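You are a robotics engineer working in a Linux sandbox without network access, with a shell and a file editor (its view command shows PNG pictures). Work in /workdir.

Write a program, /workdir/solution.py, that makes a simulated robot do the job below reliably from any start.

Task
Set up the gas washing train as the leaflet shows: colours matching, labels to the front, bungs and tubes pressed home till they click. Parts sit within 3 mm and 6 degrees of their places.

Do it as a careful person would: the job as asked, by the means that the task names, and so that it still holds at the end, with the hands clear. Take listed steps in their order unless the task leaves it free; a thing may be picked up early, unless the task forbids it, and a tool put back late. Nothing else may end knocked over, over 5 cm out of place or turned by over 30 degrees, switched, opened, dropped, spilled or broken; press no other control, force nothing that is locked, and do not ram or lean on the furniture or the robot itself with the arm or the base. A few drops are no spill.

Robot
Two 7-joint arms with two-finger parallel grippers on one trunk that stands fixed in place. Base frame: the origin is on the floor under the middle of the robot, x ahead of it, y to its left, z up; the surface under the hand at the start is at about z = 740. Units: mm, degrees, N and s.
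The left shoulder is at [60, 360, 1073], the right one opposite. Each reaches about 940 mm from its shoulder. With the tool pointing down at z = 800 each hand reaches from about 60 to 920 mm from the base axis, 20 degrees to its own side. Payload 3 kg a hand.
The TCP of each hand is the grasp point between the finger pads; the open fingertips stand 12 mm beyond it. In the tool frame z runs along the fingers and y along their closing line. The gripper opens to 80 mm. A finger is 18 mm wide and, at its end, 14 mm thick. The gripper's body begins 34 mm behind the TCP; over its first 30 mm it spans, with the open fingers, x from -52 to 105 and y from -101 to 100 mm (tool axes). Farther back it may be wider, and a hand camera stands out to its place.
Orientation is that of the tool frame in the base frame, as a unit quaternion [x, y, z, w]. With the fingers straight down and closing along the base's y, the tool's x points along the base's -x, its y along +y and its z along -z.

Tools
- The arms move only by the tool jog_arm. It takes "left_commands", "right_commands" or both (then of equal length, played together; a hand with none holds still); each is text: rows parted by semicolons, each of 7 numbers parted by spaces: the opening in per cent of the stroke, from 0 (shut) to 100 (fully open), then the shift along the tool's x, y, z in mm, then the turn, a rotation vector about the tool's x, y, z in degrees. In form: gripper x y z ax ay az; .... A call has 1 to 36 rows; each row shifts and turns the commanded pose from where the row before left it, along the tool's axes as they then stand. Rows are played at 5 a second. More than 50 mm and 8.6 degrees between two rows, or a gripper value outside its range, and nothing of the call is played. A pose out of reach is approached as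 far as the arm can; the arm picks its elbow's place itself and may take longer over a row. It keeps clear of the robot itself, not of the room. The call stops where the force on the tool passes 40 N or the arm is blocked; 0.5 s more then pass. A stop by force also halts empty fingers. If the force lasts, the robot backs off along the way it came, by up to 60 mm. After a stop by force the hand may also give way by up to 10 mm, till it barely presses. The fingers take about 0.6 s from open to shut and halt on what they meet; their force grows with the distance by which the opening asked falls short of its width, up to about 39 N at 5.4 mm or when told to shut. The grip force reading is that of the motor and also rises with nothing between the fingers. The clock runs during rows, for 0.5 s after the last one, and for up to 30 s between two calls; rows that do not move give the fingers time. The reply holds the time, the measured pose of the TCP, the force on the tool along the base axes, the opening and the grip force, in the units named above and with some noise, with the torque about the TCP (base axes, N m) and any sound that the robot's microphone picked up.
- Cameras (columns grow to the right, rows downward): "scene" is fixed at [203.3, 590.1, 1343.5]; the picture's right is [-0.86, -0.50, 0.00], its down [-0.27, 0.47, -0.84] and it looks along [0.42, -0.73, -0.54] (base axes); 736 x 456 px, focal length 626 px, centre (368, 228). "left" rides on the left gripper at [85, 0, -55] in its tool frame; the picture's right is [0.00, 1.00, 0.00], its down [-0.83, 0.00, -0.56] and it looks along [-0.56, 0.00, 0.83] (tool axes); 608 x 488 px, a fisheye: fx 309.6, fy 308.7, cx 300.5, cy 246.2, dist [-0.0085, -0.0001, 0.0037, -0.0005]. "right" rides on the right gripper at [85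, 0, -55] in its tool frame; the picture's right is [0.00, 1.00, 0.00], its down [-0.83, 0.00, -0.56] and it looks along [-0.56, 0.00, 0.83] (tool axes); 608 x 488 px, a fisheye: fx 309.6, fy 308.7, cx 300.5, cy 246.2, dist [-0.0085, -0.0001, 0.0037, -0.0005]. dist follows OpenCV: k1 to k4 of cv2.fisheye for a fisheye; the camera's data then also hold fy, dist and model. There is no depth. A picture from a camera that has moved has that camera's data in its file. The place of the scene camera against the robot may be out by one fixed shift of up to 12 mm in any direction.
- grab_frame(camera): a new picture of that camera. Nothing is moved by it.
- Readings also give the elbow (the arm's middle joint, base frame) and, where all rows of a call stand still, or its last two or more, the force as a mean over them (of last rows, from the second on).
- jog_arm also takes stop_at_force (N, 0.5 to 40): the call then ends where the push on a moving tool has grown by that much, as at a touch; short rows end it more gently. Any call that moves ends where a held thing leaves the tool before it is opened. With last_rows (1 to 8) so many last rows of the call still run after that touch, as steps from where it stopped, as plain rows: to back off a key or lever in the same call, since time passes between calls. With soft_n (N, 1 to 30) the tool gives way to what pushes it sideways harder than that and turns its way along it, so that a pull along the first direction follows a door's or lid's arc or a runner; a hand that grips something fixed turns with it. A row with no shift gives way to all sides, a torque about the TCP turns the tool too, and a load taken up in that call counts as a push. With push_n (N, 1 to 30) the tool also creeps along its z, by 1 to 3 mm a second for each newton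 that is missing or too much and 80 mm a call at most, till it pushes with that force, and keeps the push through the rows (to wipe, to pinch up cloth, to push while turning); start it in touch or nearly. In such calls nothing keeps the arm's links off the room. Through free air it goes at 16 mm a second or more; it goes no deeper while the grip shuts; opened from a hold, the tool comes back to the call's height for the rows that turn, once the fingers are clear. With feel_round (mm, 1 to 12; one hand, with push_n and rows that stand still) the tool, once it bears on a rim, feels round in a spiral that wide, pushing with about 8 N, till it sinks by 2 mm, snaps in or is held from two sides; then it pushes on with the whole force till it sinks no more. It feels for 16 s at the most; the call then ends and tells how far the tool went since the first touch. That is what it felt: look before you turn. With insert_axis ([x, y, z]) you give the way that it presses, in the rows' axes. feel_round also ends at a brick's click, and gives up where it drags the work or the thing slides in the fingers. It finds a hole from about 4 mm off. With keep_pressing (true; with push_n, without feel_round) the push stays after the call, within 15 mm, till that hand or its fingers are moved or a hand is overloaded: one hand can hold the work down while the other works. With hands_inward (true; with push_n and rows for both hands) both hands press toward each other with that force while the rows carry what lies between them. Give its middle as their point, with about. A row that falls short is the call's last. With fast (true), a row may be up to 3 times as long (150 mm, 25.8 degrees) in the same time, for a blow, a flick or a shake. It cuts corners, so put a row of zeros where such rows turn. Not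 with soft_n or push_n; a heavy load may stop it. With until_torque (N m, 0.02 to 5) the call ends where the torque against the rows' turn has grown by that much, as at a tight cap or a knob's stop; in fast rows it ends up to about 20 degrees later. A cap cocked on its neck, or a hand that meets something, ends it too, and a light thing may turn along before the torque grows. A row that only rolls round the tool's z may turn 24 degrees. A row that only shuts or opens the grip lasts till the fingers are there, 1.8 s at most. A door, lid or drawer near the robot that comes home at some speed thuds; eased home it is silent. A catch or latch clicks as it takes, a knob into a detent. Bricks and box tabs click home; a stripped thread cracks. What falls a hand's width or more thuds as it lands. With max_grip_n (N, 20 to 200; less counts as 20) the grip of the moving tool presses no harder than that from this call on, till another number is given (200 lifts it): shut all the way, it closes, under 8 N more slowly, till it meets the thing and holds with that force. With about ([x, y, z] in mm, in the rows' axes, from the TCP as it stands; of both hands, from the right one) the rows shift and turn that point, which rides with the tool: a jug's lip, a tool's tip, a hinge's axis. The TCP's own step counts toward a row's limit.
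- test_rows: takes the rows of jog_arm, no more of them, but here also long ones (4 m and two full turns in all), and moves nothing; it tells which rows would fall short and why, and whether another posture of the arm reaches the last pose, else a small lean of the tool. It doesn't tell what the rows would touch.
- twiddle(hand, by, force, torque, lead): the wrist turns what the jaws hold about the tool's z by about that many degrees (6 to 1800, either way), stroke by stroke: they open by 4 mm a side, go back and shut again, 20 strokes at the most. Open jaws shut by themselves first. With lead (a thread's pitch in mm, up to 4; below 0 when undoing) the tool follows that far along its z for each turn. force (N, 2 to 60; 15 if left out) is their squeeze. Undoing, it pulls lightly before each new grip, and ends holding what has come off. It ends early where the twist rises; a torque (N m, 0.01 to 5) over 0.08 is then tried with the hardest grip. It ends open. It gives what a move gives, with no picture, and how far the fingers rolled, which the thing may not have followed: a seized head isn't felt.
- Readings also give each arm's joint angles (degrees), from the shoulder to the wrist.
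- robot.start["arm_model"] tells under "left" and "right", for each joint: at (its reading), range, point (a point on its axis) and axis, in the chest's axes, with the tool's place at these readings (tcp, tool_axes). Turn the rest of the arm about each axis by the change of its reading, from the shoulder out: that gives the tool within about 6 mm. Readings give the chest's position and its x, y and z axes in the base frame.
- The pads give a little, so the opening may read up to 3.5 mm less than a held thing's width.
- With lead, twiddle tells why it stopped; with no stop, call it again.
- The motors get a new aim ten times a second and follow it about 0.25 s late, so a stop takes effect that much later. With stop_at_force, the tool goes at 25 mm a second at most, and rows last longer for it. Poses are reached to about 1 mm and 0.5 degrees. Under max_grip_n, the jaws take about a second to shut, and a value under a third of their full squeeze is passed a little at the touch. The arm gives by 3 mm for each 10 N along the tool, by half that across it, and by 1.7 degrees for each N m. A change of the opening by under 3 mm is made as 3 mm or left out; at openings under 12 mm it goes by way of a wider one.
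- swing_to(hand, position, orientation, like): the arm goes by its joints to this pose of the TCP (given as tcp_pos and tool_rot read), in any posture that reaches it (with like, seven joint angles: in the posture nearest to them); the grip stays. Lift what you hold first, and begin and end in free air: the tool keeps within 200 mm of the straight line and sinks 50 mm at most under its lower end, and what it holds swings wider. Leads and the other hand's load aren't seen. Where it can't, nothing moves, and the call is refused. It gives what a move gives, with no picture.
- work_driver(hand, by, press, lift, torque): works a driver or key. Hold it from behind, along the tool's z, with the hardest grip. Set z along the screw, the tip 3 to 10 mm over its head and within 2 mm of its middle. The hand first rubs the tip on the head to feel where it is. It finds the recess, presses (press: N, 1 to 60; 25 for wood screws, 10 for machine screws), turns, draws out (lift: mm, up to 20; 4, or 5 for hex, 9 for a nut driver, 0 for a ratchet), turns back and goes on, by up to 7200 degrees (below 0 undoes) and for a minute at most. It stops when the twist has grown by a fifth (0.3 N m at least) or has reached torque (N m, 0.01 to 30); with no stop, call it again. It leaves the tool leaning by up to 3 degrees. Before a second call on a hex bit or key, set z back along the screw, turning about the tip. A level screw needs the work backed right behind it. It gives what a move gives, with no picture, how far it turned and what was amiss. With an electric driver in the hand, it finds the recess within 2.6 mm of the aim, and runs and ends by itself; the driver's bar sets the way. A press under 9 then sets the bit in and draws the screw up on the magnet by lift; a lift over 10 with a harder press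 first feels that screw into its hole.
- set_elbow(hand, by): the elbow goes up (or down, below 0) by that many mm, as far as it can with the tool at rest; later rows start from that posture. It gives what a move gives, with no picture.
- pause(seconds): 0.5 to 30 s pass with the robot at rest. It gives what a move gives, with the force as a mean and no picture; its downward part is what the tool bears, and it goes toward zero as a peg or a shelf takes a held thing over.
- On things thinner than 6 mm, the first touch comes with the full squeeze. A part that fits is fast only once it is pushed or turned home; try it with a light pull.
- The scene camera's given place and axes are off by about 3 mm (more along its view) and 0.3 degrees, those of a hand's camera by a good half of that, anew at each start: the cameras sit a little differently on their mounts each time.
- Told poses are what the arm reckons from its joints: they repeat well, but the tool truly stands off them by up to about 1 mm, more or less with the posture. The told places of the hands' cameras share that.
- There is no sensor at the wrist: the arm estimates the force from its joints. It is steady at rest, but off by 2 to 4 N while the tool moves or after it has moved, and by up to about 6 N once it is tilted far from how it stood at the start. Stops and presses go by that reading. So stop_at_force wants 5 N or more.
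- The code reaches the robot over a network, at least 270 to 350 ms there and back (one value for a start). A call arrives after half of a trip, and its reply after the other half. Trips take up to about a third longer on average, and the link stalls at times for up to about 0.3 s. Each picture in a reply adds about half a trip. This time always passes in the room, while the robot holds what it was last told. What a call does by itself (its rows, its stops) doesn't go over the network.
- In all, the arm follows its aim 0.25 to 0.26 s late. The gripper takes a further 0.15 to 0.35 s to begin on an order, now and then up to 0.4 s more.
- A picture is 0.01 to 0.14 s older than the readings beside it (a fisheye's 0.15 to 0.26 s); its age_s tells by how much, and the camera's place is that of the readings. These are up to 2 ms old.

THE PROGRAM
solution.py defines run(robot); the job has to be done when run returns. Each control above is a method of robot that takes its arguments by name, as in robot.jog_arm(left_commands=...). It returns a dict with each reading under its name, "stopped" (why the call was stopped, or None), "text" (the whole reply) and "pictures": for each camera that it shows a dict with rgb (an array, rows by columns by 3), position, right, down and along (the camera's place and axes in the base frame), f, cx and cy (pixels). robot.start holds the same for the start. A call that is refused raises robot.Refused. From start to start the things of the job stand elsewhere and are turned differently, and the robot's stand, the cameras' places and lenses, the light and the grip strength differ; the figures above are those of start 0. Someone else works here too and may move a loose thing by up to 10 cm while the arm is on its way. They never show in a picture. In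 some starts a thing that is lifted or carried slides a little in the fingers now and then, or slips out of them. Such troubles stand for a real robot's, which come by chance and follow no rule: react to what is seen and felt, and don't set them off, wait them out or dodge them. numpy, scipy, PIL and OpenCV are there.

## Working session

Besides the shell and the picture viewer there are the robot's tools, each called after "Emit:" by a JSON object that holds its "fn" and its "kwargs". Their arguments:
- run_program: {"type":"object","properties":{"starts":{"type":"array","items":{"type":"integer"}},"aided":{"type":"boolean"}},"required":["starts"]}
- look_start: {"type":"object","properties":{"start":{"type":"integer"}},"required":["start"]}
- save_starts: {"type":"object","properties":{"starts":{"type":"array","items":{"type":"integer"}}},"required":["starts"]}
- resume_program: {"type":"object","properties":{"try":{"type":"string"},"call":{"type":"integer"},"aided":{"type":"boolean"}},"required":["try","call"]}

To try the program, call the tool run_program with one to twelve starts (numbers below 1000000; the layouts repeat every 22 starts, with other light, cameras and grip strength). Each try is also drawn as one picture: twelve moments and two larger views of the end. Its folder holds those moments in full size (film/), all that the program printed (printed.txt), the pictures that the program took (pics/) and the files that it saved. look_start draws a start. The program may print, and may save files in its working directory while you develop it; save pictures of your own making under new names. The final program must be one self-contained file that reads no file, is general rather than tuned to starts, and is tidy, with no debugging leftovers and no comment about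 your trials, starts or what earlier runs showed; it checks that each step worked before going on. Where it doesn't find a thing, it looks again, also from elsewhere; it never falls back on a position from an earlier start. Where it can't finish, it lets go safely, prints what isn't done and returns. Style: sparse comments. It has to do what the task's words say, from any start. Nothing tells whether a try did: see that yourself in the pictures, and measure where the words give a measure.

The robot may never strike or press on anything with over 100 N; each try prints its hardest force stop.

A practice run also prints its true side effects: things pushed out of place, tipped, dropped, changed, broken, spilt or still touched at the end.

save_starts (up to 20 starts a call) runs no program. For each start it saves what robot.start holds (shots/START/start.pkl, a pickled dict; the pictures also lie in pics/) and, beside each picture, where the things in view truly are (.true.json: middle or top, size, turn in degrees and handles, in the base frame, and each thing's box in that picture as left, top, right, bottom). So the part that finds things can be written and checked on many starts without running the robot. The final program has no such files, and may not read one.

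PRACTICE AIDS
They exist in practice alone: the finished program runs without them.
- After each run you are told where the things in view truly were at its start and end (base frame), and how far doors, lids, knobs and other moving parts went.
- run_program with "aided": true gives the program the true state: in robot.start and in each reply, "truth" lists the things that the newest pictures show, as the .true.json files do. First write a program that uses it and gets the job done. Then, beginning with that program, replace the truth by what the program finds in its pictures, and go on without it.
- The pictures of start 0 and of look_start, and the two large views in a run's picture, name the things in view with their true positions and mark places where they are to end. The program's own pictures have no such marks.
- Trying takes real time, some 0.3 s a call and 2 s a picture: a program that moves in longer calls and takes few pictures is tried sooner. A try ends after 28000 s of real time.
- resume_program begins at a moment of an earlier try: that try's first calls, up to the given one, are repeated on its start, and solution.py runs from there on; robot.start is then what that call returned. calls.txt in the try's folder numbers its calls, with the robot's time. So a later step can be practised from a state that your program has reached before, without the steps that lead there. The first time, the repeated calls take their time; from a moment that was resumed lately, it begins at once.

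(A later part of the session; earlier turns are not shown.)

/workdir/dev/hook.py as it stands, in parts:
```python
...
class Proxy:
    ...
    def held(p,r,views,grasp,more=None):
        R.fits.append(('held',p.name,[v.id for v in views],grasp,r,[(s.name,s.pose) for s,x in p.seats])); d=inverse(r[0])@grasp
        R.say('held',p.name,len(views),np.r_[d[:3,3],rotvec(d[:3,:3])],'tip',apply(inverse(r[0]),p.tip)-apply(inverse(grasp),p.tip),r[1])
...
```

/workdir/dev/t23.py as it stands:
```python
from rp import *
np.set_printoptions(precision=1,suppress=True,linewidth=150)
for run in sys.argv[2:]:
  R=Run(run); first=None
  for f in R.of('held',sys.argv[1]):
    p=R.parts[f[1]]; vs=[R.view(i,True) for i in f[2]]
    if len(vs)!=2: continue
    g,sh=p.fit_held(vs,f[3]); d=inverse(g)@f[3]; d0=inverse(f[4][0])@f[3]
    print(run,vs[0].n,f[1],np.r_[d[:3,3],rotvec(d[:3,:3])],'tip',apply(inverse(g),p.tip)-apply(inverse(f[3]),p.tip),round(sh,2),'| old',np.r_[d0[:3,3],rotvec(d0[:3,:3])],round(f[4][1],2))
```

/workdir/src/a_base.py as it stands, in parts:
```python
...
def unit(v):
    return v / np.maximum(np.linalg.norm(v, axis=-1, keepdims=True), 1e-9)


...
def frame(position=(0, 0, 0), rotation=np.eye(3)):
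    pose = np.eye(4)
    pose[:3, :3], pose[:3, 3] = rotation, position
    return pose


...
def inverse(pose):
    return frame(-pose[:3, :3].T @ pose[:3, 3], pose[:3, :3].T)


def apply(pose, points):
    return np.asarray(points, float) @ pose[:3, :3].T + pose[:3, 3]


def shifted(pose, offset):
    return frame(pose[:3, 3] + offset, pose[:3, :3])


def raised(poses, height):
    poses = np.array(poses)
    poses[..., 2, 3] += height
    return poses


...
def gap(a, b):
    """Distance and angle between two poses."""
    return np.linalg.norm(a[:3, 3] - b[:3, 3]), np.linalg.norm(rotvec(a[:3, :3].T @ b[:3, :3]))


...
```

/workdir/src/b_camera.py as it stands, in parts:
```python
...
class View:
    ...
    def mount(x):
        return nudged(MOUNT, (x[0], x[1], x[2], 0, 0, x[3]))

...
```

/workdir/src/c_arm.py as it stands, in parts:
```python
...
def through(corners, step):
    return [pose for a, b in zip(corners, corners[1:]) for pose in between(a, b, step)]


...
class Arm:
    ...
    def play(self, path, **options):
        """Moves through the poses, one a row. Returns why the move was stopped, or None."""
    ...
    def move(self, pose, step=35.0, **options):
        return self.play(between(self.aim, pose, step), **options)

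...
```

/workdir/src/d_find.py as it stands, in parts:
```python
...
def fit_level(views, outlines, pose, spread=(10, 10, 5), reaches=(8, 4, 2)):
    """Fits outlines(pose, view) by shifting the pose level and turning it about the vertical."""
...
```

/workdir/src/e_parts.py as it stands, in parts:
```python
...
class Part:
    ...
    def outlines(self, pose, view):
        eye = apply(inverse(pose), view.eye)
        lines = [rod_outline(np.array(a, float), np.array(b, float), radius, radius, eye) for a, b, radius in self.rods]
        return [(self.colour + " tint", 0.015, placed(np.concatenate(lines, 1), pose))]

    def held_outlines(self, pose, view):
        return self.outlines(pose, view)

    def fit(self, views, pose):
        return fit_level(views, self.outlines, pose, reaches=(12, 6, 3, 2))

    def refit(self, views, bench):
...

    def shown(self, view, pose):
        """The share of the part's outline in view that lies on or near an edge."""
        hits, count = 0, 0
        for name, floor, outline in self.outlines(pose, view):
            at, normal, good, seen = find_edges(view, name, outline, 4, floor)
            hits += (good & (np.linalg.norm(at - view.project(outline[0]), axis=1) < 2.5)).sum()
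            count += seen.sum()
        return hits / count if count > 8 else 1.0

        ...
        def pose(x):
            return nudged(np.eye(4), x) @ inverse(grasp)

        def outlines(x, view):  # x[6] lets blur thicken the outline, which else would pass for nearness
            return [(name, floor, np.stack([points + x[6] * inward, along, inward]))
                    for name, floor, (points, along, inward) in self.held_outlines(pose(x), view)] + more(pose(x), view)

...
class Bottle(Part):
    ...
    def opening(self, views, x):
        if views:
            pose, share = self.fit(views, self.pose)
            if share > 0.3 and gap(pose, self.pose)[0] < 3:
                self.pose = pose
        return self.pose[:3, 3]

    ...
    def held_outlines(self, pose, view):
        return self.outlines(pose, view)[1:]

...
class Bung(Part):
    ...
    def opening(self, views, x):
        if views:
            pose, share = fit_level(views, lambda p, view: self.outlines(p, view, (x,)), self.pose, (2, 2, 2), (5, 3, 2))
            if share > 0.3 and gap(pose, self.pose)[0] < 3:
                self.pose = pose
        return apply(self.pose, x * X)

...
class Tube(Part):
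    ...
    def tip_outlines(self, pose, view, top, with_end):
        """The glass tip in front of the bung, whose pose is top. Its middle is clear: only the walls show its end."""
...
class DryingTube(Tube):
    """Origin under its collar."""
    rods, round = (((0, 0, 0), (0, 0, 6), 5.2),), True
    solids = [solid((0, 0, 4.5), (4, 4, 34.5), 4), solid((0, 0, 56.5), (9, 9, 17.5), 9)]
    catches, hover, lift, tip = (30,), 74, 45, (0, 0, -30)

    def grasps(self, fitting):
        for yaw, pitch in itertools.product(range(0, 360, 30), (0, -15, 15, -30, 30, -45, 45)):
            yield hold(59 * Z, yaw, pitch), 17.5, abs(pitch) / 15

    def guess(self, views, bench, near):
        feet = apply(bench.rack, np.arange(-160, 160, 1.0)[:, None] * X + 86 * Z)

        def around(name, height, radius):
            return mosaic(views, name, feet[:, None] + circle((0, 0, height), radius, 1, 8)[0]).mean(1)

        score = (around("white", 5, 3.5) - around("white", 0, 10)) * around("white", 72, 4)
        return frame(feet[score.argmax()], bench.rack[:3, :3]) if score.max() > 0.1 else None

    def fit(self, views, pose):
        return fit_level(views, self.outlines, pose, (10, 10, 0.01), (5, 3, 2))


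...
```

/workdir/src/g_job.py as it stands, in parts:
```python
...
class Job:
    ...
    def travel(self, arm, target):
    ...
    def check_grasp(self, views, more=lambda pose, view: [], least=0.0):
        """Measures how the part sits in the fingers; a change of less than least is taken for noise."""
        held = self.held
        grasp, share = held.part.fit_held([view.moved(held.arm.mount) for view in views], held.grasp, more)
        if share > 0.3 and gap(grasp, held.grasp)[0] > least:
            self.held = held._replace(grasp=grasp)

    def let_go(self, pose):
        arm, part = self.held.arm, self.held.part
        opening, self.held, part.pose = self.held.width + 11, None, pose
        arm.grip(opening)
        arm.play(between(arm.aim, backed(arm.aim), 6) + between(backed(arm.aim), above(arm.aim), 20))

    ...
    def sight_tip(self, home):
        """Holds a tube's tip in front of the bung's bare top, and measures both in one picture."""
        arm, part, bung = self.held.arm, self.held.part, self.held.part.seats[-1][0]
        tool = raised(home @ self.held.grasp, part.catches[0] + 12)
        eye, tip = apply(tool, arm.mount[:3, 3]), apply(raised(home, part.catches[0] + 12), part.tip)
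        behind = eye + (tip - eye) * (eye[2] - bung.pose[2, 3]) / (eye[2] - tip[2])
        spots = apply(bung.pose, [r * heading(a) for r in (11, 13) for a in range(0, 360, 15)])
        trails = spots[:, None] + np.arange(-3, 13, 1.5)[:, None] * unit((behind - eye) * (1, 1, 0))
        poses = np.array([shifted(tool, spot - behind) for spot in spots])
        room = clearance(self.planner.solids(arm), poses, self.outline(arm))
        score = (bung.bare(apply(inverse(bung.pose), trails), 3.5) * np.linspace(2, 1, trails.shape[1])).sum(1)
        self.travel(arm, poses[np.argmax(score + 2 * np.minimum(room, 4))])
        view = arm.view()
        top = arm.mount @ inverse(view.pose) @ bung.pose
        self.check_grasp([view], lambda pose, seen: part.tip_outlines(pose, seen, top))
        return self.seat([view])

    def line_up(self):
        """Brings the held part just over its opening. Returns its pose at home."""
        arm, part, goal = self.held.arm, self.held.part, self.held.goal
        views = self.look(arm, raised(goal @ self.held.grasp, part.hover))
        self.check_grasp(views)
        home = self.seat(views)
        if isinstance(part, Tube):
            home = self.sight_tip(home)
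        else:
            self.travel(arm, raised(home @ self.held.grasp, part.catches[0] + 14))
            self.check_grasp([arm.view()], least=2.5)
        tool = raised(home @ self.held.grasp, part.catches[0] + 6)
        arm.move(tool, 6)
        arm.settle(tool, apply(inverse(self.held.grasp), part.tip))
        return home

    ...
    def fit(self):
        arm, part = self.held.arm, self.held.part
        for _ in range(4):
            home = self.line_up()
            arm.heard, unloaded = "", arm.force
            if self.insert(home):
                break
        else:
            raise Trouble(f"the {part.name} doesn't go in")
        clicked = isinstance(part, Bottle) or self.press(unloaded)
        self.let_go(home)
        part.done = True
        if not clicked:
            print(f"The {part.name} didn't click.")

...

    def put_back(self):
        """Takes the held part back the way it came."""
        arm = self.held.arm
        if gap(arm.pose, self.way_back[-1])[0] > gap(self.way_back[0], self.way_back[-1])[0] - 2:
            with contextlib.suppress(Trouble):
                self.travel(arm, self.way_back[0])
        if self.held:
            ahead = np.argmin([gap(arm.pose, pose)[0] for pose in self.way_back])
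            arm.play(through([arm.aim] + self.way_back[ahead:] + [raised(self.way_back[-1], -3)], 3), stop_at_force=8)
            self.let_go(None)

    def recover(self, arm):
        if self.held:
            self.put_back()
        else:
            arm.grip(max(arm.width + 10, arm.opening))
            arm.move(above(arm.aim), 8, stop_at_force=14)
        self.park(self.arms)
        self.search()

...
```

View /workdir/view/m.png

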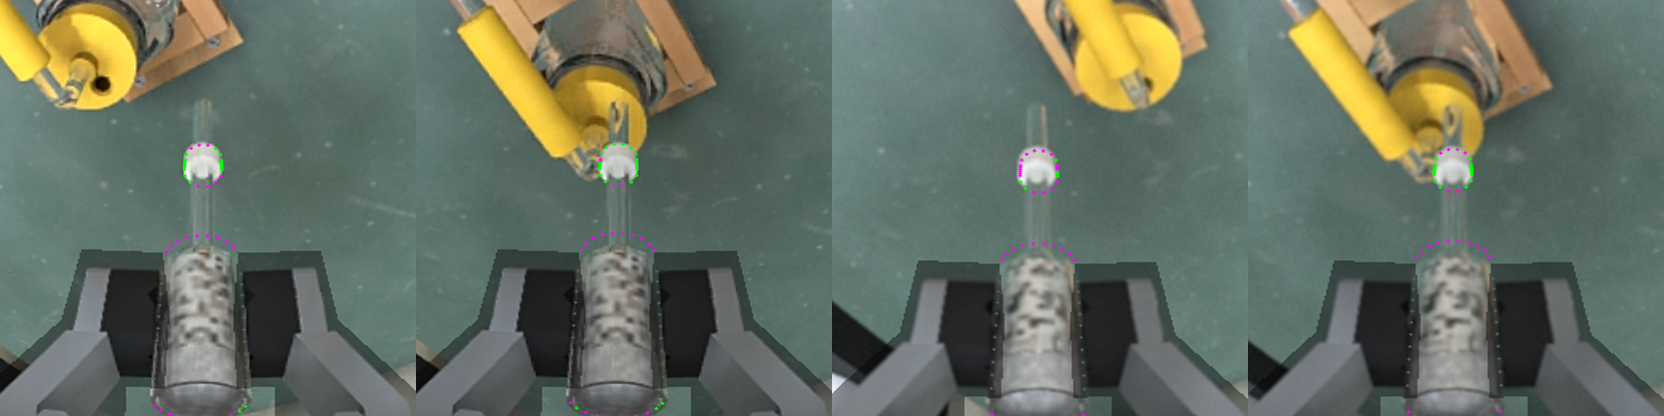

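```bash
cd /workdir && export OMP_NUM_THREADS=1 && python3 - <<'E'
p='src/e_parts.py'; s=open(p).read()
s=s.replace('''    def fit(self, views, pose):
        return fit_level(views, self.outlines, pose, (10, 10, 0.01), (5, 3, 2))
''','''    def held_outlines(self, pose, view):
        return [("pallor", 0.03, self.outlines(pose, view)[0][2])]

    def fit(self, views, pose):
        return fit_level(views, self.outlines, pose, (10, 10, 0.01), (5, 3, 2))
''')
s=s.replace("catches, hover, lift, tip = (30,), 74, 45, (0, 0, -30)","catches, hover, lift, tip, play = (30,), 74, 45, (0, 0, -30), (1, 0.2, 2, 2, 4, 2)")
s=s.replace('''    def shown(self, view, pose):
        """The share of the part's outline in view that lies on or near an edge."""
        hits, count = 0, 0
        for name, floor, outline in self.outlines(pose, view):
''','''    def shown(self, view, pose):
        """The share of the part's plainer outlines in view that lies on or near an edge."""
        hits, count = 0, 0
        for name, floor, outline in (line for line in self.outlines(pose, view) if line[1] > 0.01):
''')
open(p,'w').write(s)

p='src/g_job.py'; s=open(p).read()
s=s.replace('''        self.check_grasp([view], lambda pose, seen: part.tip_outlines(pose, seen, top))
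''','''        for with_end in (False, True):
            self.check_grasp([view], functools.partial(part.tip_outlines, top=top, with_end=with_end))
''')
s=s.replace('''            home = self.sight_tip(home)
''','''            for _ in range(3):
                before, home = self.held.grasp, self.sight_tip(home)
                if np.linalg.norm(apply(inverse(before), part.tip) - apply(inverse(self.held.grasp), part.tip)) < 4:
                    break
''')
a=s.index("    def put_back(self):"); b=s.index("    def recover(self, arm):")
s=s[:a]+'''    def put_back(self):
        """Takes the held part back the way it came; where there is no way, sets it down below."""
        arm, way = self.held.arm, self.way_back
        if min(gap(arm.pose, pose)[0] for pose in through(way, 2)) > 4:
            try:
                arm.move(raised(arm.aim, 20), 5, stop_at_force=14)
                self.travel(arm, way[0])
            except Trouble:
                way = [frame((*arm.aim[:2, 3], way[-1][2, 3]), arm.aim[:3, :3])]
        if self.held:
            ahead = [pose for pose in way if pose[2, 3] < arm.aim[2, 3] + 1]
            arm.play(through([arm.aim] + ahead + [raised(way[-1], -3)], 3), stop_at_force=8)
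            self.let_go(None)

'''+s[b:]
open(p,'w').write(s)
E
python3 dev/t23.py drying 020_start47 020_start48; python3 dev/t25.py 020_start47 020_start48 | grep dry; ./build dev/hook.py
```

```text
020_start47 496 drying tube [ 0.   0.   0.1  0.2  0.5 -0. ] tip [ 0.8 -0.4  0.1] 0.9 | old [0. 0. 0. 0. 0. 0.] 0.0
020_start48 446 drying tube [ 0.1 -0.   0.1  0.6  1.  -0. ] tip [ 1.6 -0.9  0.1] 0.92 | old [ 0. -0.  0.  0.  0.  0.] 0.0
020_start47 500 drying t [-1.6 -0.   1.7] 0.87 3>0.1 4>0.4 2>0.1 5>0.4 3>0.3 6>0.2 6>0.2 1>0.1
020_start48 450 drying t [-1.3  0.1  1.8] 0.91 5>0.3 3>0.3 5>0.2 4>0.2 4>0.2 2>0.2 4>0.1 6>0.2
1763 solution.py
```

```bash
cd /workdir && export OMP_NUM_THREADS=1 && python3 - <<'E'
p='src/e_parts.py'; s=open(p).read()
s=s.replace("(0, 0, -30), (1, 0.2, 2, 2, 4, 2)","(0, 0, -30), (1, 0.2, 0.5, 2, 4, 2)")
open(p,'w').write(s)
p='src/g_job.py'; s=open(p).read()
s=s.replace('''    def line_up(self):
        """Brings the held part just over its opening. Returns its pose at home."""''','''    def line_up(self, beyond):
        """Brings the held part just over its opening, or a little beyond as the camera sees it. Returns its home."""''')
s=s.replace('''        tool = raised(home @ self.held.grasp, part.catches[0] + 6)
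        arm.move(tool, 6)''','''        home = shifted(home, beyond * unit((apply(home, part.tip) - apply(home @ self.held.grasp, arm.mount[:3, 3])) * (1, 1, 0)))
        tool = raised(home @ self.held.grasp, part.catches[0] + 6)
        arm.move(tool, 6)''')
s=s.replace('''        for _ in range(4):
            home = self.line_up()''','''        for beyond in (0, 0, -2.5, 2.5, -5):
            home = self.line_up(beyond)''')
open(p,'w').write(s)
E
python3 dev/t25.py 020_start47 020_start48 | grep dry; ./build dev/hook.py
```

```text
020_start47 500 drying t [-0.5  0.  -0. ] 0.78 4>0.0 4>0.1 2>0.0 4>0.0 3>0.0 6>0.3 6>0.1 1>0.1
020_start48 450 drying t [-0.2  0.1 -0.2] 0.74 5>0.1 3>0.2 5>0.2 4>0.1 4>0.1 2>0.0 4>0.1 5>0.1
1764 solution.py
```

Emit:
{"fn": "run_program", "kwargs": {"starts": [44,45,46,49,50,51,52,64], "aided": true}}

```text
start 44: the program ran to its end; ended at 703 s after 383 calls; force stops 0; side effects: none; picture: runs/022_start44/film.png
truly, at the start (base frame, mm): generator bottle middle [520.0, -145.0, 782.0], turned -72.0 degrees; wash bottle middle [611.0, 217.0, 782.0], turned -13.0 degrees; trap bottle middle [497.0, -13.0, 782.0], turned -168.0 degrees; red bung middle [769.0, 159.0, 753.0], turned -75.0 degrees; blue bung middle [623.0, -328.0, 753.0], turned -177.0 degrees; yellow bung middle [741.0, -180.0, 753.0], turned -166.0 degrees; blue link tube middle [823.0, 4.0, 805.0], turned -92.0 degrees; yellow link tube middle [817.0, -165.0, 805.0], turned -92.0 degrees; thistle funnel middle [610.0, 106.0, 751.0], turned -161.0 degrees; drying tube middle [825.0, 84.0, 848.0], turned -92.0 degrees; sodium ball middle [649.0, 400.0, 763.0], turned -90.0 degrees; chloride ball middle [711.0, 400.0, 772.0], turned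 -90.0 degrees; tubing rack middle [820.0, -61.0, 783.0], turned -92.0 degrees; chloride ball middle [649.0, 460.0, 772.0], turned -90.0 degrees
truly, at the end (base frame, mm): generator bottle middle [635.0, 51.0, 788.0], turned -90.0 degrees; wash bottle middle [636.0, -39.0, 788.0], turned -90.0 degrees; trap bottle middle [635.0, -129.0, 788.0], turned -90.0 degrees; red bung middle [635.0, 51.0, 831.0], turned -89.0 degrees; blue bung middle [636.0, -39.0, 831.0], turned -90.0 degrees; yellow bung middle [635.0, -129.0, 831.0], turned -90.0 degrees; blue link tube middle [636.0, 0.0, 824.0], turned -90.0 degrees; yellow link tube middle [635.0, -90.0, 823.0], turned -90.0 degrees; thistle funnel middle [635.0, 51.0, 844.0], turned 0.0 degrees; drying tube middle [635.0, -140.0, 866.0], turned -121.0 degrees; sodium ball middle [649.0, 400.0, 763.0], turned -90.0 degrees; chloride ball middle [649.0, 460.0, 772.0], turned -90.0 degrees; chloride ball middle [711.0, 400.0, 772.0], turned -90.0 degrees; sodium ball middle [649.0, 520.0, 763.0], turned -90.0 degrees; peg board middle [680.0, 460.0, 751.0], turned -90.0 degrees; sodium ball middle [711.0, 460.0, 763.0], turned -90.0 degrees
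The blue link tube didn't click.

start 45: the program ran to its end; ended at 1160 s after 602 calls; force stops 0; side effects: none; picture: runs/022_start45/film.png
truly, at the start (base frame, mm): generator bottle middle [867.0, -29.0, 782.0], turned 123.0 degrees; wash bottle middle [566.0, 236.0, 782.0], turned -50.0 degrees; trap bottle middle [544.0, 57.0, 782.0], turned -120.0 degrees; red bung middle [577.0, 152.0, 753.0], turned -57.0 degrees; blue bung middle [597.0, -188.0, 753.0], turned 21.0 degrees; yellow bung middle [707.0, -135.0, 753.0], turned -150.0 degrees; blue link tube middle [785.0, 75.0, 805.0], turned -90.0 degrees; yellow link tube middle [785.0, -94.0, 805.0], turned -90.0 degrees; thistle funnel middle [728.0, 61.0, 749.0], turned -9.0 degrees; drying tube middle [785.0, 155.0, 848.0], turned -90.0 degrees; sodium ball middle [649.0, 450.0, 763.0], turned -90.0 degrees; tubing rack middle [785.0, 10.0, 783.0], turned -90.0 degrees; chloride ball middle [711.0, 450.0, 772.0], turned -90.0 degrees; chloride ball middle [649.0, 510.0, 772.0], turned -90.0 degrees
truly, at the end (base frame, mm): generator bottle middle [635.0, 100.0, 788.0], turned -90.0 degrees; wash bottle middle [635.0, 11.0, 788.0], turned -90.0 degrees; trap bottle middle [635.0, -79.0, 788.0], turned -90.0 degrees; red bung middle [635.0, 100.0, 831.0], turned -91.0 degrees; blue bung middle [635.0, 10.0, 830.0], turned -89.0 degrees; yellow bung middle [635.0, -79.0, 831.0], turned -89.0 degrees; blue link tube middle [635.0, 50.0, 823.0], turned -91.0 degrees; yellow link tube middle [635.0, -40.0, 823.0], turned -90.0 degrees; thistle funnel middle [635.0, 100.0, 844.0], turned -31.0 degrees; drying tube middle [636.0, -90.0, 866.0], turned -60.0 degrees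; sodium ball middle [649.0, 450.0, 763.0], turned -90.0 degrees; chloride ball middle [649.0, 510.0, 772.0], turned -90.0 degrees; chloride ball middle [711.0, 450.0, 772.0], turned -90.0 degrees
the thistle funnel isn't where it was: looking again.
the thistle funnel doesn't go in: looking again.

start 46: the program ran to its end; ended at 1220 s after 611 calls; force stops 0; side effects: none; picture: runs/022_start46/film.png
truly, at the start (base frame, mm): generator bottle middle [631.0, -322.0, 782.0], turned -86.0 degrees; wash bottle middle [590.0, 190.0, 782.0], turned 116.0 degrees; trap bottle middle [486.0, 261.0, 782.0], turned 113.0 degrees; red bung middle [758.0, 284.0, 753.0], turned -32.0 degrees; blue bung middle [820.0, -174.0, 753.0], turned 6.0 degrees; yellow bung middle [658.0, -168.0, 753.0], turned 157.0 degrees; blue link tube middle [873.0, 128.0, 805.0], turned -82.0 degrees; yellow link tube middle [895.0, -39.0, 805.0], turned -82.0 degrees; thistle funnel middle [642.0, 12.0, 766.0], turned -42.0 degrees; drying tube middle [862.0, 208.0, 848.0], turned -82.0 degrees; sodium ball middle [699.0, 500.0, 763.0], turned -90.0 degrees; tubing rack middle [881.0, 64.0, 783.0], turned -82.0 degrees; chloride ball middle [761.0, 500.0, 772.0], turned -90.0 degrees
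truly, at the end (base frame, mm): generator bottle middle [686.0, 151.0, 788.0], turned -90.0 degrees; wash bottle middle [685.0, 52.0, 795.0], turned -90.0 degrees; trap bottle middle [685.0, -30.0, 788.0], turned -91.0 degrees; red bung middle [686.0, 151.0, 831.0], turned -90.0 degrees; blue bung middle [685.0, 40.0, 837.0], turned -90.0 degrees; yellow bung middle [685.0, -30.0, 831.0], turned -91.0 degrees; blue link tube middle [961.0, 148.0, 762.0], turned -120.0 degrees; yellow link tube middle [895.0, -39.0, 805.0], turned -82.0 degrees; thistle funnel middle [686.0, 151.0, 844.0], turned -59.0 degrees; drying tube middle [685.0, -41.0, 866.0], turned -90.0 degrees
the blue link tube doesn't go in: looking again.
the blue link tube isn't where it was: looking again.
the blue link tube isn't where it was: looking again.
the blue link tube isn't where it was: looking again.
the blue link tube isn't where it was: looking again.
the blue link tube isn't where it was: looking again.
The blue link tube isn't in place.
The yellow link tube isn't in place.

start 49: the program ran to its end; ended at 1138 s after 569 calls; force stops 0; side effects: none; picture: runs/022_start49/film.png
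truly, at the start (base frame, mm): generator bottle middle [846.0, -272.0, 782.0], turned 155.0 degrees; wash bottle middle [541.0, 144.0, 782.0], turned -171.0 degrees; trap bottle middle [594.0, -69.0, 782.0], turned -14.0 degrees; red bung middle [646.0, 201.0, 753.0], turned -142.0 degrees; blue bung middle [609.0, -254.0, 753.0], turned -169.0 degrees; yellow bung middle [765.0, -147.0, 753.0], turned 60.0 degrees; blue link tube middle [868.0, 92.0, 805.0], turned -79.0 degrees; yellow link tube middle [901.0, -74.0, 805.0], turned -79.0 degrees; thistle funnel middle [732.0, 151.0, 749.0], turned 38.0 degrees; drying tube middle [852.0, 171.0, 848.0], turned -79.0 degrees; sodium ball middle [699.0, 450.0, 763.0], turned -90.0 degrees; chloride ball middle [761.0, 450.0, 772.0], turned -90.0 degrees
truly, at the end (base frame, mm): generator bottle middle [686.0, 101.0, 788.0], turned -90.0 degrees; wash bottle middle [685.0, 10.0, 788.0], turned -90.0 degrees; trap bottle middle [685.0, -79.0, 788.0], turned -89.0 degrees; red bung middle [686.0, 101.0, 831.0], turned -91.0 degrees; blue bung middle [685.0, 10.0, 831.0], turned -89.0 degrees; yellow bung middle [685.0, -79.0, 831.0], turned -89.0 degrees; blue link tube middle [685.0, 50.0, 823.0], turned -90.0 degrees; yellow link tube middle [685.0, -40.0, 823.0], turned -90.0 degrees; thistle funnel middle [686.0, 101.0, 844.0], turned 30.0 degrees; drying tube middle [685.0, -90.0, 866.0], turned -120.0 degrees; sodium ball middle [699.0, 450.0, 763.0], turned -90.0 degrees; chloride ball middle [699.0, 510.0, 772.0], turned -90.0 degrees
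the thistle funnel isn't where it was: looking again.
the thistle funnel doesn't go in: looking again.

start 50: the program ran to its end; ended at 957 s after 487 calls; force stops 0; side effects: none; picture: runs/022_start50/film.png
truly, at the start (base frame, mm): generator bottle middle [521.0, -24.0, 782.0], turned -44.0 degrees; wash bottle middle [813.0, 269.0, 782.0], turned 31.0 degrees; trap bottle middle [583.0, 321.0, 782.0], turned -3.0 degrees; red bung middle [677.0, 242.0, 753.0], turned -37.0 degrees; blue bung middle [586.0, -264.0, 753.0], turned 65.0 degrees; yellow bung middle [596.0, -138.0, 753.0], turned -112.0 degrees; blue link tube middle [845.0, 105.0, 805.0], turned -101.0 degrees; yellow link tube middle [814.0, -61.0, 805.0], turned -101.0 degrees; thistle funnel middle [690.0, 142.0, 764.0], turned 32.0 degrees; drying tube middle [860.0, 184.0, 848.0], turned -101.0 degrees; sodium ball middle [649.0, 500.0, 763.0], turned -90.0 degrees; tubing rack middle [833.0, 42.0, 783.0], turned -101.0 degrees
truly, at the end (base frame, mm): generator bottle middle [635.0, 150.0, 788.0], turned -90.0 degrees; wash bottle middle [635.0, 60.0, 788.0], turned -90.0 degrees; trap bottle middle [635.0, -30.0, 788.0], turned -90.0 degrees; red bung middle [635.0, 150.0, 831.0], turned -90.0 degrees; blue bung middle [635.0, 60.0, 831.0], turned -89.0 degrees; yellow bung middle [635.0, -30.0, 831.0], turned -91.0 degrees; blue link tube middle [635.0, 100.0, 823.0], turned -90.0 degrees; yellow link tube middle [636.0, 9.0, 823.0], turned -91.0 degrees; thistle funnel middle [635.0, 150.0, 844.0], turned -102.0 degrees; drying tube middle [635.0, -41.0, 866.0], turned 61.0 degrees; sodium ball middle [649.0, 500.0, 763.0], turned -90.0 degrees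; chloride ball middle [649.0, 560.0, 772.0], turned -90.0 degrees

start 51: the program ran to its end; ended at 696 s after 348 calls; force stops 0; side effects: none; picture: runs/022_start51/film.png
truly, at the start (base frame, mm): generator bottle middle [540.0, -425.0, 782.0], turned 148.0 degrees; wash bottle middle [770.0, 235.0, 782.0], turned -173.0 degrees; trap bottle middle [633.0, 323.0, 782.0], turned 151.0 degrees; red bung middle [562.0, 219.0, 753.0], turned 72.0 degrees; blue bung middle [609.0, -273.0, 753.0], turned 40.0 degrees; yellow bung middle [515.0, -148.0, 753.0], turned 35.0 degrees; blue link tube middle [735.0, 75.0, 805.0], turned -90.0 degrees; yellow link tube middle [735.0, -94.0, 805.0], turned -90.0 degrees; thistle funnel middle [744.0, -238.0, 749.0], turned 168.0 degrees; drying tube middle [735.0, 155.0, 848.0], turned -90.0 degrees; sodium ball middle [599.0, 570.0, 763.0], turned -90.0 degrees; chloride ball middle [599.0, 510.0, 772.0], turned -90.0 degrees; sodium ball middle [599.0, 450.0, 763.0], turned -90.0 degrees; chloride ball middle [661.0, 570.0, 772.0], turned -90.0 degrees; lattice stand middle [615.0, 710.0, 809.0], turned -90.0 degrees; peg board middle [630.0, 510.0, 751.0], turned -90.0 degrees
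truly, at the end (base frame, mm): generator bottle middle [586.0, 101.0, 788.0], turned -90.0 degrees; wash bottle middle [586.0, 11.0, 788.0], turned -90.0 degrees; trap bottle middle [713.0, 281.0, 765.0], turned -73.0 degrees; red bung middle [586.0, 101.0, 831.0], turned -91.0 degrees; blue bung middle [586.0, 11.0, 831.0], turned -90.0 degrees; yellow bung middle [515.0, -148.0, 753.0], turned 35.0 degrees; blue link tube middle [586.0, 50.0, 823.0], turned -90.0 degrees; yellow link tube middle [724.0, -82.0, 805.0], turned -92.0 degrees; thistle funnel middle [586.0, 101.0, 844.0], turned -35.0 degrees; drying tube middle [731.0, 167.0, 848.0], turned -92.0 degrees; sodium ball middle [599.0, 450.0, 763.0], turned -90.0 degrees; chloride ball middle [599.0, 510.0, 772.0], turned -90.0 degrees; chloride ball middle [661.0, 450.0, 772.0], turned -90.0 degrees; peg board middle [630.0, 510.0, 751.0], turned -90.0 degrees; sodium ball middle [599.0, 570.0, 763.0], turned -90.0 degrees; sodium ball middle [661.0, 510.0, 763.0], turned -90.0 degrees
the arm was stopped on its way: looking again.
the thistle funnel slipped out: looking again.
The yellow bottle isn't in place.
The yellow bung isn't in place.
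The yellow link tube isn't in place.
The drying tube isn't in place.

start 52: the program ran to its end; ended at 824 s after 432 calls; force stops 0; side effects: none; picture: runs/022_start52/film.png
truly, at the start (base frame, mm): generator bottle middle [820.0, 4.0, 782.0], turned 136.0 degrees; wash bottle middle [824.0, 278.0, 782.0], turned 148.0 degrees; trap bottle middle [436.0, 230.0, 782.0], turned 70.0 degrees; red bung middle [633.0, 181.0, 753.0], turned 100.0 degrees; blue bung middle [570.0, -187.0, 753.0], turned 25.0 degrees; yellow bung middle [686.0, -206.0, 753.0], turned -150.0 degrees; blue link tube middle [735.0, 75.0, 805.0], turned -90.0 degrees; yellow link tube middle [735.0, -94.0, 805.0], turned -90.0 degrees; thistle funnel middle [661.0, -37.0, 749.0], turned -8.0 degrees; drying tube middle [735.0, 155.0, 848.0], turned -90.0 degrees; tubing rack middle [735.0, 10.0, 783.0], turned -90.0 degrees; sodium ball middle [599.0, 450.0, 763.0], turned -90.0 degrees; chloride ball middle [661.0, 450.0, 772.0], turned -90.0 degrees
truly, at the end (base frame, mm): generator bottle middle [585.0, 100.0, 788.0], turned -90.0 degrees; wash bottle middle [585.0, 10.0, 788.0], turned -90.0 degrees; trap bottle middle [585.0, -80.0, 788.0], turned -91.0 degrees; red bung middle [585.0, 100.0, 831.0], turned -89.0 degrees; blue bung middle [585.0, 10.0, 831.0], turned -88.0 degrees; yellow bung middle [585.0, -80.0, 831.0], turned -91.0 degrees; blue link tube middle [585.0, 49.0, 823.0], turned -91.0 degrees; yellow link tube middle [585.0, -41.0, 823.0], turned -89.0 degrees; thistle funnel middle [585.0, 100.0, 844.0], turned -14.0 degrees; drying tube middle [585.0, -91.0, 866.0], turned -89.0 degrees; sodium ball middle [599.0, 450.0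, 763.0], turned -90.0 degrees; chloride ball middle [599.0, 510.0, 772.0], turned -90.0 degrees; chloride ball middle [661.0, 450.0, 772.0], turned -90.0 degrees; peg board middle [630.0, 510.0, 751.0], turned -90.0 degrees; sodium ball middle [599.0, 570.0, 763.0], turned -90.0 degrees; sodium ball middle [661.0, 510.0, 763.0], turned -90.0 degrees

start 64: the program ran to its end; ended at 1071 s after 531 calls; force stops 0; side effects: none; picture: runs/022_start64/film.png
truly, at the start (base frame, mm): generator bottle middle [546.0, 5.0, 782.0], turned -78.0 degrees; wash bottle middle [767.0, 367.0, 782.0], turned -82.0 degrees; trap bottle middle [876.0, 212.0, 782.0], turned 19.0 degrees; red bung middle [625.0, 308.0, 753.0], turned -176.0 degrees; blue bung middle [695.0, -268.0, 753.0], turned 148.0 degrees; yellow bung middle [667.0, -176.0, 753.0], turned -113.0 degrees; blue link tube middle [785.0, 125.0, 805.0], turned -90.0 degrees; yellow link tube middle [785.0, -44.0, 805.0], turned -90.0 degrees; thistle funnel middle [753.0, -29.0, 752.0], turned 39.0 degrees; drying tube middle [785.0, 205.0, 848.0], turned -90.0 degrees; tubing rack middle [785.0, 60.0, 783.0], turned -90.0 degrees; sodium ball middle [649.0, 500.0, 763.0], turned -90.0 degrees; chloride ball middle [711.0, 500.0, 772.0], turned -90.0 degrees
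truly, at the end (base frame, mm): generator bottle middle [636.0, 150.0, 788.0], turned -90.0 degrees; wash bottle middle [635.0, 60.0, 788.0], turned -90.0 degrees; trap bottle middle [636.0, -30.0, 788.0], turned -90.0 degrees; red bung middle [636.0, 150.0, 831.0], turned -90.0 degrees; blue bung middle [635.0, 60.0, 831.0], turned -90.0 degrees; yellow bung middle [636.0, -30.0, 831.0], turned -90.0 degrees; blue link tube middle [635.0, 100.0, 823.0], turned -91.0 degrees; yellow link tube middle [635.0, 9.0, 823.0], turned -90.0 degrees; thistle funnel middle [636.0, 150.0, 844.0], turned 17.0 degrees; drying tube middle [636.0, -41.0, 866.0], turned -135.0 degrees; sodium ball middle [649.0, 500.0, 763.0], turned -90.0 degrees; chloride ball middle [649.0, 560.0, 772.0], turned -90.0 degrees
the arm was stopped on its way: looking again.
```

```bash
cd /workdir && cat > lg <<'E'
#!/bin/bash
# ./lg RUN FROM TO [width] : log lines for calls FROM..TO without pictures and joints
awk -v a=$2 -v b=$3 '{n=$1; sub("#","",n)} n+0>=a && n+0<=b && $2!="pic"' /workdir/runs/$1*/log.txt | sed -E 's/ t[0-9.]+ / /; s/stopped in row ([0-9]+) \((left|right) hand\): /STOP\1 /; s/the force on the tool changed by as much.*/force/; s/, /,/g' | if [ -z "$Q" ]; then sed -E 's/ q\[[^]]*\]//'; else cat; fi | cut -c1-${4:-150}
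E
chmod +x lg; for r in runs/022*; do echo $r $(grep -E 'MOVE|TROUBLE|lower .* True' $r/log.txt | awk '/MOVE/{printf "%s:%s%s%s ",$1,substr($4,1,1),substr($5,1,2),(/aside/?"~":"")} /TROUBLE/{printf "!%s ",$1} /lower/{if($3>3)printf "(%.0f) ",$3}'); done
```

```text
runs/022_start44 #36:rbo #58:bbo #79:ybo (14) #102:rbu #132:bbu #165:ybu #195:bli (27) #241:yli #275:tfu~ #291:tfu (77) (78) (78) #350:dtu
runs/022_start45 #36:tfu~ !#40 #76:tfu~ #93:rbo~ #109:rbo #131:bbo (14) #158:ybo (14) #182:rbu #215:bbu #248:ybu (9) (10) (9) #308:bli #344:yli #380:tfu (78) (77) (79) (38) (79) !#441 #482:tfu (76) (78) (78) #541:dtu (37) (36) (36)
runs/022_start46 #36:rbo~ (29) #53:rbo (15) #79:tfu~ #96:bbo (14) #119:ybo (14) #143:rbu #173:bbu #205:ybu #237:bli (27) (74) (74) (75) (56) !#299 #339:bli !#343 #379:bli !#383 #418:bli !#422 #458:bli !#462 #498:bli !#502 #538:tfu (78) #580:dtu
runs/022_start49 #36:tfu~ !#44 #80:tfu~ #95:rbo~ #111:rbo (17) #138:bbo (17) #162:ybo (14) #187:rbu #219:bbu #252:ybu #283:bli #327:yli #366:tfu (79) (3) (80) (55) (81) !#436 #477:tfu #509:dtu (30) (29) (35)
runs/022_start50 #36:tfu~ #52:rbo (14) #75:bbo~ #90:bbo (14) #113:ybo (14) #136:rbu #166:bbu #198:ybu (10) (10) (10) #263:bli (25) (26) (76) #329:yli #367:tfu (77) (76) (77) #423:dtu (30) (28) (30)
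runs/022_start51 #37:rbo (13) #61:bbo #83:ybo !#95 !#97 #132:rbu #160:bbu #194:bli (27) #237:tfu !#249 #285:tfu (77) (76) (77)
runs/022_start52 #36:tfu~ #52:rbo~ #68:rbo (14) #91:bbo (14) #117:ybo #138:rbu #170:bbu #202:ybu #231:bli (27) #281:yli (28) #329:tfu (78) (77) (79) #395:dtu
runs/022_start64 #36:tfu~ #40:tfu~ #59:rbo #83:bbo #105:ybo~ #122:ybo (31) (25) (26) (23) (28) (27) !#170 #210:ybo (14) #233:rbu #264:bbu #299:ybu #329:bli (28) #375:yli #408:tfu (76) (77) (77) #467:dtu (29) (29) (30)
```

```bash
cd /workdir && ./lg 022_start44 84 101; ./lg 022_start44 205 240; ./lg 022_start44 305 349
```

```text
84 jog l  p[460.1,-20.3,872.3] w66.0 F[0.9,0.3,0.1]  
85 jog l  p[497.2,-11.3,872.3] w66.0 F[0.9,0.8,1.4]  
86 jog l  p[497.6,-11.9,821.9] w66.0 F[-0.2,1.0,0.6]  
#87 refit yellow bottle 3 [497.3 -11.7 740.0 y-167.8 l0.0] 0.71 0.75 T[497,-13,782] y-168 l0
88 jog l stop=9 p[497.4,-11.5,796.5] w66.0 F[0.7,-0.9,0.6]  
89 jog l  p[497.5,-11.5,796.9] w49.6 F[0.7,0.0,0.0]  
90 jog l stop=14 p[497.4,-10.9,826.5] w49.6 F[0.7,0.6,-0.9]  
91 jog l  p[634.6,-110.5,837.7] w49.6 F[-0.4,-0.9,0.3]  
93 jog l  p[635.0,-167.7,837.4] w49.6 F[0.8,0.2,-0.9]  
#94 held yellow bottle 2 [-0.2,-0.1,-0.1,0.1,0.7,-0.1] tip [0.5,-0.2,-0.1] 1.00
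#94 home yellow bottle [635.6 -129.0 746.0 y-89.9 l0.0] vs tray [0.6,1.2]
95 jog l  p[635.1,-129.3,832.7] w49.6 F[0.3,-0.7,-1.3]  
#96 held yellow bottle 1 [-0.0,0.0,0.1,0.1,-0.0,-0.0] tip [-0.1,-0.1,0.1] 1.00
97 jog l  p[635.4,-129.2,825.6] w49.6 F[1.5,-0.2,-0.2]  
98 jog l stop=7 p[635.2,-129.1,816.9] w49.6 F[0.6,0.3,0.1] STOP8 force
#98 lower 14.49 True
99 jog l push=10 feel=4 p[634.2,-129.1,803.0] w49.6 F[0.5,0.5,1.2] STOP5 it sank and bears again,or is held from two sides; the commanded pose is now 
#99 feel ['the left tool went since the first touch: [-1.0,0.0,-13.6]']
100 jog l stop=7 p[634.3,-129.3,802.9] w49.6 F[-0.5,1.3,4.4]  
#100 lower 0.49 False
101 jog l  p[634.3,-129.3,802.9] w60.9 F[0.8,-0.1,0.6]  
205 jog r  p[823.2,5.6,857.1] w10.5 F[0.8,-0.4,1.4]  
206 jog r stop=14 p[822.8,5.2,950.7] w10.5 F[-0.2,-0.9,0.0]  
207 jog r  p[672.2,0.9,971.3] w10.5 F[1.4,-0.4,1.3]  
209 jog r  p[596.8,0.5,971.9] w10.5 F[0.7,-0.4,1.4]  
#210 held blue link tube 2 [0.6,-0.1,0.2,-0.3,0.3,-0.0] tip [1.3,0.4,-0.2] 0.67
#210 home blue link tube [635.7 1.0 874.0 y-90.0 l0.0] vs tray [0.8,1.6]
211 jog r  p[643.3,-7.4,965.4] w10.5 F[0.3,-1.1,0.5]  
#212 held blue link tube 1 [0.2,-0.0,-0.0,-0.3,-0.4,-0.2] tip [-0.4,0.4,0.1] 0.83
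#212 held blue link tube 1 [-0.1,-0.0,0.1,0.1,-0.3,0.1] tip [-0.8,-0.2,0.5] 0.83
#212 home blue link tube [636.1 1.1 874.0 y-90.2 l0.0] vs tray [1.3,1.7]
213 jog r  p[636.1,2.4,959.4] w10.5 F[0.3,-0.3,1.4]  
214 jog r  p[635.3,3.3,959.3] w10.5 F[0.5,-0.5,1.7]  
215 jog r stop=7 p[635.7,2.5,901.6] w10.5 F[-1.7,-0.5,-0.5] STOP25 force
#215 lower 26.55 True
216 jog r stop=14 p[636.0,2.8,969.4] w10.5 F[-0.7,-1.5,-1.2]  
217 jog r  p[672.2,2.6,971.5] w10.5 F[-0.8,-1.7,1.2]  
219 jog r  p[596.4,2.1,971.0] w10.5 F[0.3,-1.1,0.4]  
#220 held blue link tube 2 [-0.1,-0.0,-0.1,0.5,0.7,0.2] tip [1.0,-0.9,-0.3] 0.66
#220 home blue link tube [635.9 0.9 874.0 y-90.3 l0.0] vs tray [1.0,1.5]
221 jog r  p[642.4,-6.7,964.7] w10.5 F[-0.2,-1.0,1.3]  
#222 held blue link tube 1 [-0.0,-0.0,0.1,-0.5,-0.1,-0.3] tip [0.0,0.6,-0.2] 0.84
#222 held blue link tube 1 [-0.1,0.0,0.2,0.2,-0.5,0.2] tip [-1.1,-0.3,0.7] 0.84
#222 home blue link tube [635.8 1.1 874.0 y-90.2 l0.0] vs tray [1.0,1.7]
223 jog r  p[635.2,2.5,959.4] w10.5 F[-0.1,0.0,1.2]  
224 jog r stop=7 p[635.2,2.5,875.8] w10.5 F[-1.2,-1.4,6.4]  
#224 lower 0.60 False
225 jog r  p[635.4,2.8,875.5] w10.5 F[-1.6,-2.2,8.3]  
226 jog r  p[635.5,3.0,875.5] w10.5 F[-2.3,-3.0,10.3]  
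227 jog r  p[635.6,3.0,875.4] w10.5 F[-3.1,-4.3,13.6]  
228 jog r  p[635.5,3.0,875.4] w10.5 F[-2.0,-3.6,15.0]  
229 jog r  p[635.7,3.1,875.3] w10.5 F[-2.1,-4.3,18.0]  
230 jog r  p[635.8,3.2,875.3] w10.5 F[-2.9,-5.1,20.4]  
231 jog r  p[636.0,3.2,875.2] w10.5 F[-3.3,-5.1,21.8]  
232 jog r  p[636.7,3.3,875.2] w10.5 F[-4.4,-7.0,25.3]  
233 jog r  p[636.8,3.3,874.9] w10.5 F[-3.6,-5.7,26.4]  
234 jog r  p[637.0,3.4,874.1] w10.5 F[-4.1,-6.6,28.2]  
235 jog r  p[637.1,3.5,872.3] w10.5 F[-2.9,-4.9,27.5]  
236 jog r  p[637.6,3.5,871.9] w10.5 F[-2.7,-6.2,29.7]  
237 jog r  p[637.6,3.5,871.7] w10.5 F[-3.7,-7.3,32.1]  
238 jog r  p[637.9,3.5,871.6] w10.5 F[-4.0,-7.4,33.8]  
239 jog r  p[636.8,3.1,872.0] w10.5 F[0.2,-0.6,4.5]  
#239 press False []
240 jog r  p[635.9,2.5,871.1] w21.4 F[-0.8,-0.5,1.4]  
305 swi l  p[626.3,88.0,1029.8] w28.9 F[1.0,-0.4,-0.3]  
307 jog l  p[635.9,51.7,1029.3] w28.9 F[-0.1,-0.9,0.5]  
#308 held thistle funnel 2 [0.8,0.2,-0.1,0.5,0.2,-0.8] tip [1.2,-2.0,-0.5] 0.65
#308 home thistle funnel [637.2 51.9 844.0 y-89.9 l0.0] vs tray [2.4,2.0]
309 jog l  p[651.5,64.3,998.5] w28.9 F[0.5,-0.1,0.3]  
#310 held thistle funnel 1 [0.2,-0.1,0.4,-0.2,-1.3,0.1] tip [-2.2,0.4,2.6] 0.62
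#310 held thistle funnel 1 [-0.0,-0.0,-0.2,-0.0,0.2,0.0] tip [0.4,0.0,-0.5] 0.63
#310 home thistle funnel [637.1 51.9 844.0 y-89.9 l0.0] vs tray [2.3,2.1]
311 jog l  p[637.8,51.7,992.1] w28.9 F[0.9,0.6,0.6]  
312 jog l stop=7 p[637.9,52.1,985.6] w28.9 F[1.2,-0.7,0.8] STOP10 force
#312 lower 77.48 True
313 jog l stop=14 p[637.7,51.7,1000.8] w28.9 F[0.8,-0.8,0.0]  
314 jog l  p[634.9,52.0,1029.6] w28.9 F[0.9,-0.6,-0.2]  
316 jog l  p[626.4,88.5,1030.7] w28.9 F[0.8,-0.1,1.6]  
#317 held thistle funnel 2 [0.3,0.2,-0.5,0.1,0.1,-0.2] tip [0.5,-0.4,-0.7] 0.59
#317 home thistle funnel [637.0 52.3 844.0 y-89.9 l0.0] vs tray [2.2,2.4]
318 jog l  p[650.3,64.7,997.6] w28.9 F[0.2,0.2,0.7]  
#319 held thistle funnel 1 [-0.6,-0.1,-0.6,-0.2,0.6,0.1] tip [0.5,0.4,-1.6] 0.54
#319 held thistle funnel 1 [0.4,-0.1,0.1,-0.1,-0.7,-0.0] tip [-0.9,0.1,1.3] 0.57
#319 home thistle funnel [637.2 52.1 844.0 y-89.9 l0.0] vs tray [2.4,2.3]
320 jog l  p[636.3,51.5,991.5] w28.9 F[1.0,1.6,-0.2]  
321 jog l  p[635.9,52.7,991.7] w28.9 F[0.1,0.6,0.5]  
322 jog l stop=7 p[635.6,52.8,985.6] w28.9 F[0.0,0.1,1.4] STOP7 force
#322 lower 78.07 True
323 jog l stop=14 p[636.1,52.9,1000.2] w28.9 F[-0.1,0.6,-0.6]  
324 jog l  p[625.1,87.9,1030.0] w28.9 F[0.5,-0.8,0.0]  
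326 jog l  p[634.7,51.8,1028.7] w28.9 F[-0.6,-0.3,0.4]  
#327 held thistle funnel 2 [0.3,0.1,-0.4,0.2,0.7,-0.0] tip [1.5,-0.4,-1.6] 0.55
#327 home thistle funnel [637.2 51.9 844.0 y-89.9 l0.0] vs tray [2.4,2.0]
328 jog l  p[648.8,64.9,997.3] w28.9 F[1.4,0.9,1.7]  
#329 held thistle funnel 1 [0.2,-0.3,0.5,-0.6,-1.5,-0.1] tip [-2.6,0.7,3.1] 0.58
#329 held thistle funnel 1 [-0.3,-0.1,-0.0,-0.1,0.6,-0.1] tip [0.8,0.1,-1.0] 0.61
#329 home thistle funnel [637.1 51.6 844.0 y-89.9 l0.0] vs tray [2.4,1.7]
330 jog l  p[639.7,52.2,992.1] w28.9 F[0.4,-0.9,0.6]  
331 jog l stop=7 p[639.0,52.1,985.7] w28.9 F[0.2,-0.4,2.2] STOP7 force
#331 lower 77.86 True
332 jog l stop=14 p[639.2,51.9,1000.5] w28.9 F[-0.1,1.5,0.9]  
333 jog l  p[634.8,51.0,1029.2] w28.9 F[1.2,-1.1,0.4]  
335 jog l  p[626.1,88.3,1030.6] w28.9 F[0.5,-1.0,-0.3]  
#336 held thistle funnel 2 [0.2,0.3,0.2,0.5,-0.3,-0.0] tip [-0.3,-0.7,0.6] 0.59
#336 home thistle funnel [637.4 51.6 844.0 y-89.9 l0.0] vs tray [2.6,1.8]
337 jog l  p[649.7,64.5,998.0] w28.9 F[1.1,1.0,1.0]  
#338 held thistle funnel 1 [-0.4,-0.3,0.1,-0.5,-1.2,-0.0] tip [-2.7,0.7,2.1] 0.60
#338 held thistle funnel 1 [-0.1,-0.1,0.1,-0.1,1.8,0.0] tip [3.2,0.1,-2.8] 0.65
#338 home thistle funnel [637.9 52.6 844.0 y-89.9 l0.0] vs tray [3.2,2.7]
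339 jog l  p[635.5,51.7,991.5] w28.9 F[-0.1,0.1,0.4]  
340 jog l  p[635.5,51.7,991.5] w28.9 F[0.0,0.1,0.4]  
341 jog l stop=7 p[635.2,51.2,909.4] w28.9 F[0.2,0.6,1.3] STOP29 force
#341 lower 1.51 True
342 jog l  p[635.3,51.2,909.2] w28.9 F[0.1,0.9,4.7]  
343 jog l  p[635.5,51.1,909.1] w28.9 F[-1.0,0.9,7.0]  
344 jog l  p[635.7,51.0,909.0] w28.9 F[-1.0,1.5,9.5]  
345 jog l  p[635.6,50.7,908.8] w28.9 F[0.0,2.3,12.0]  
346 jog l  p[636.0,50.5,908.7] w28.9 F[0.4,0.7,15.1]  
347 jog l  p[636.6,50.9,907.8] w28.9 F[-0.8,1.9,16.0]  snap
348 jog l  p[634.9,50.8,908.1] w28.9 F[1.5,1.4,2.2]  
#348 press True ['snap']
349 jog l  p[634.9,50.9,908.0] w39.8 F[0.6,1.6,1.1]  
```

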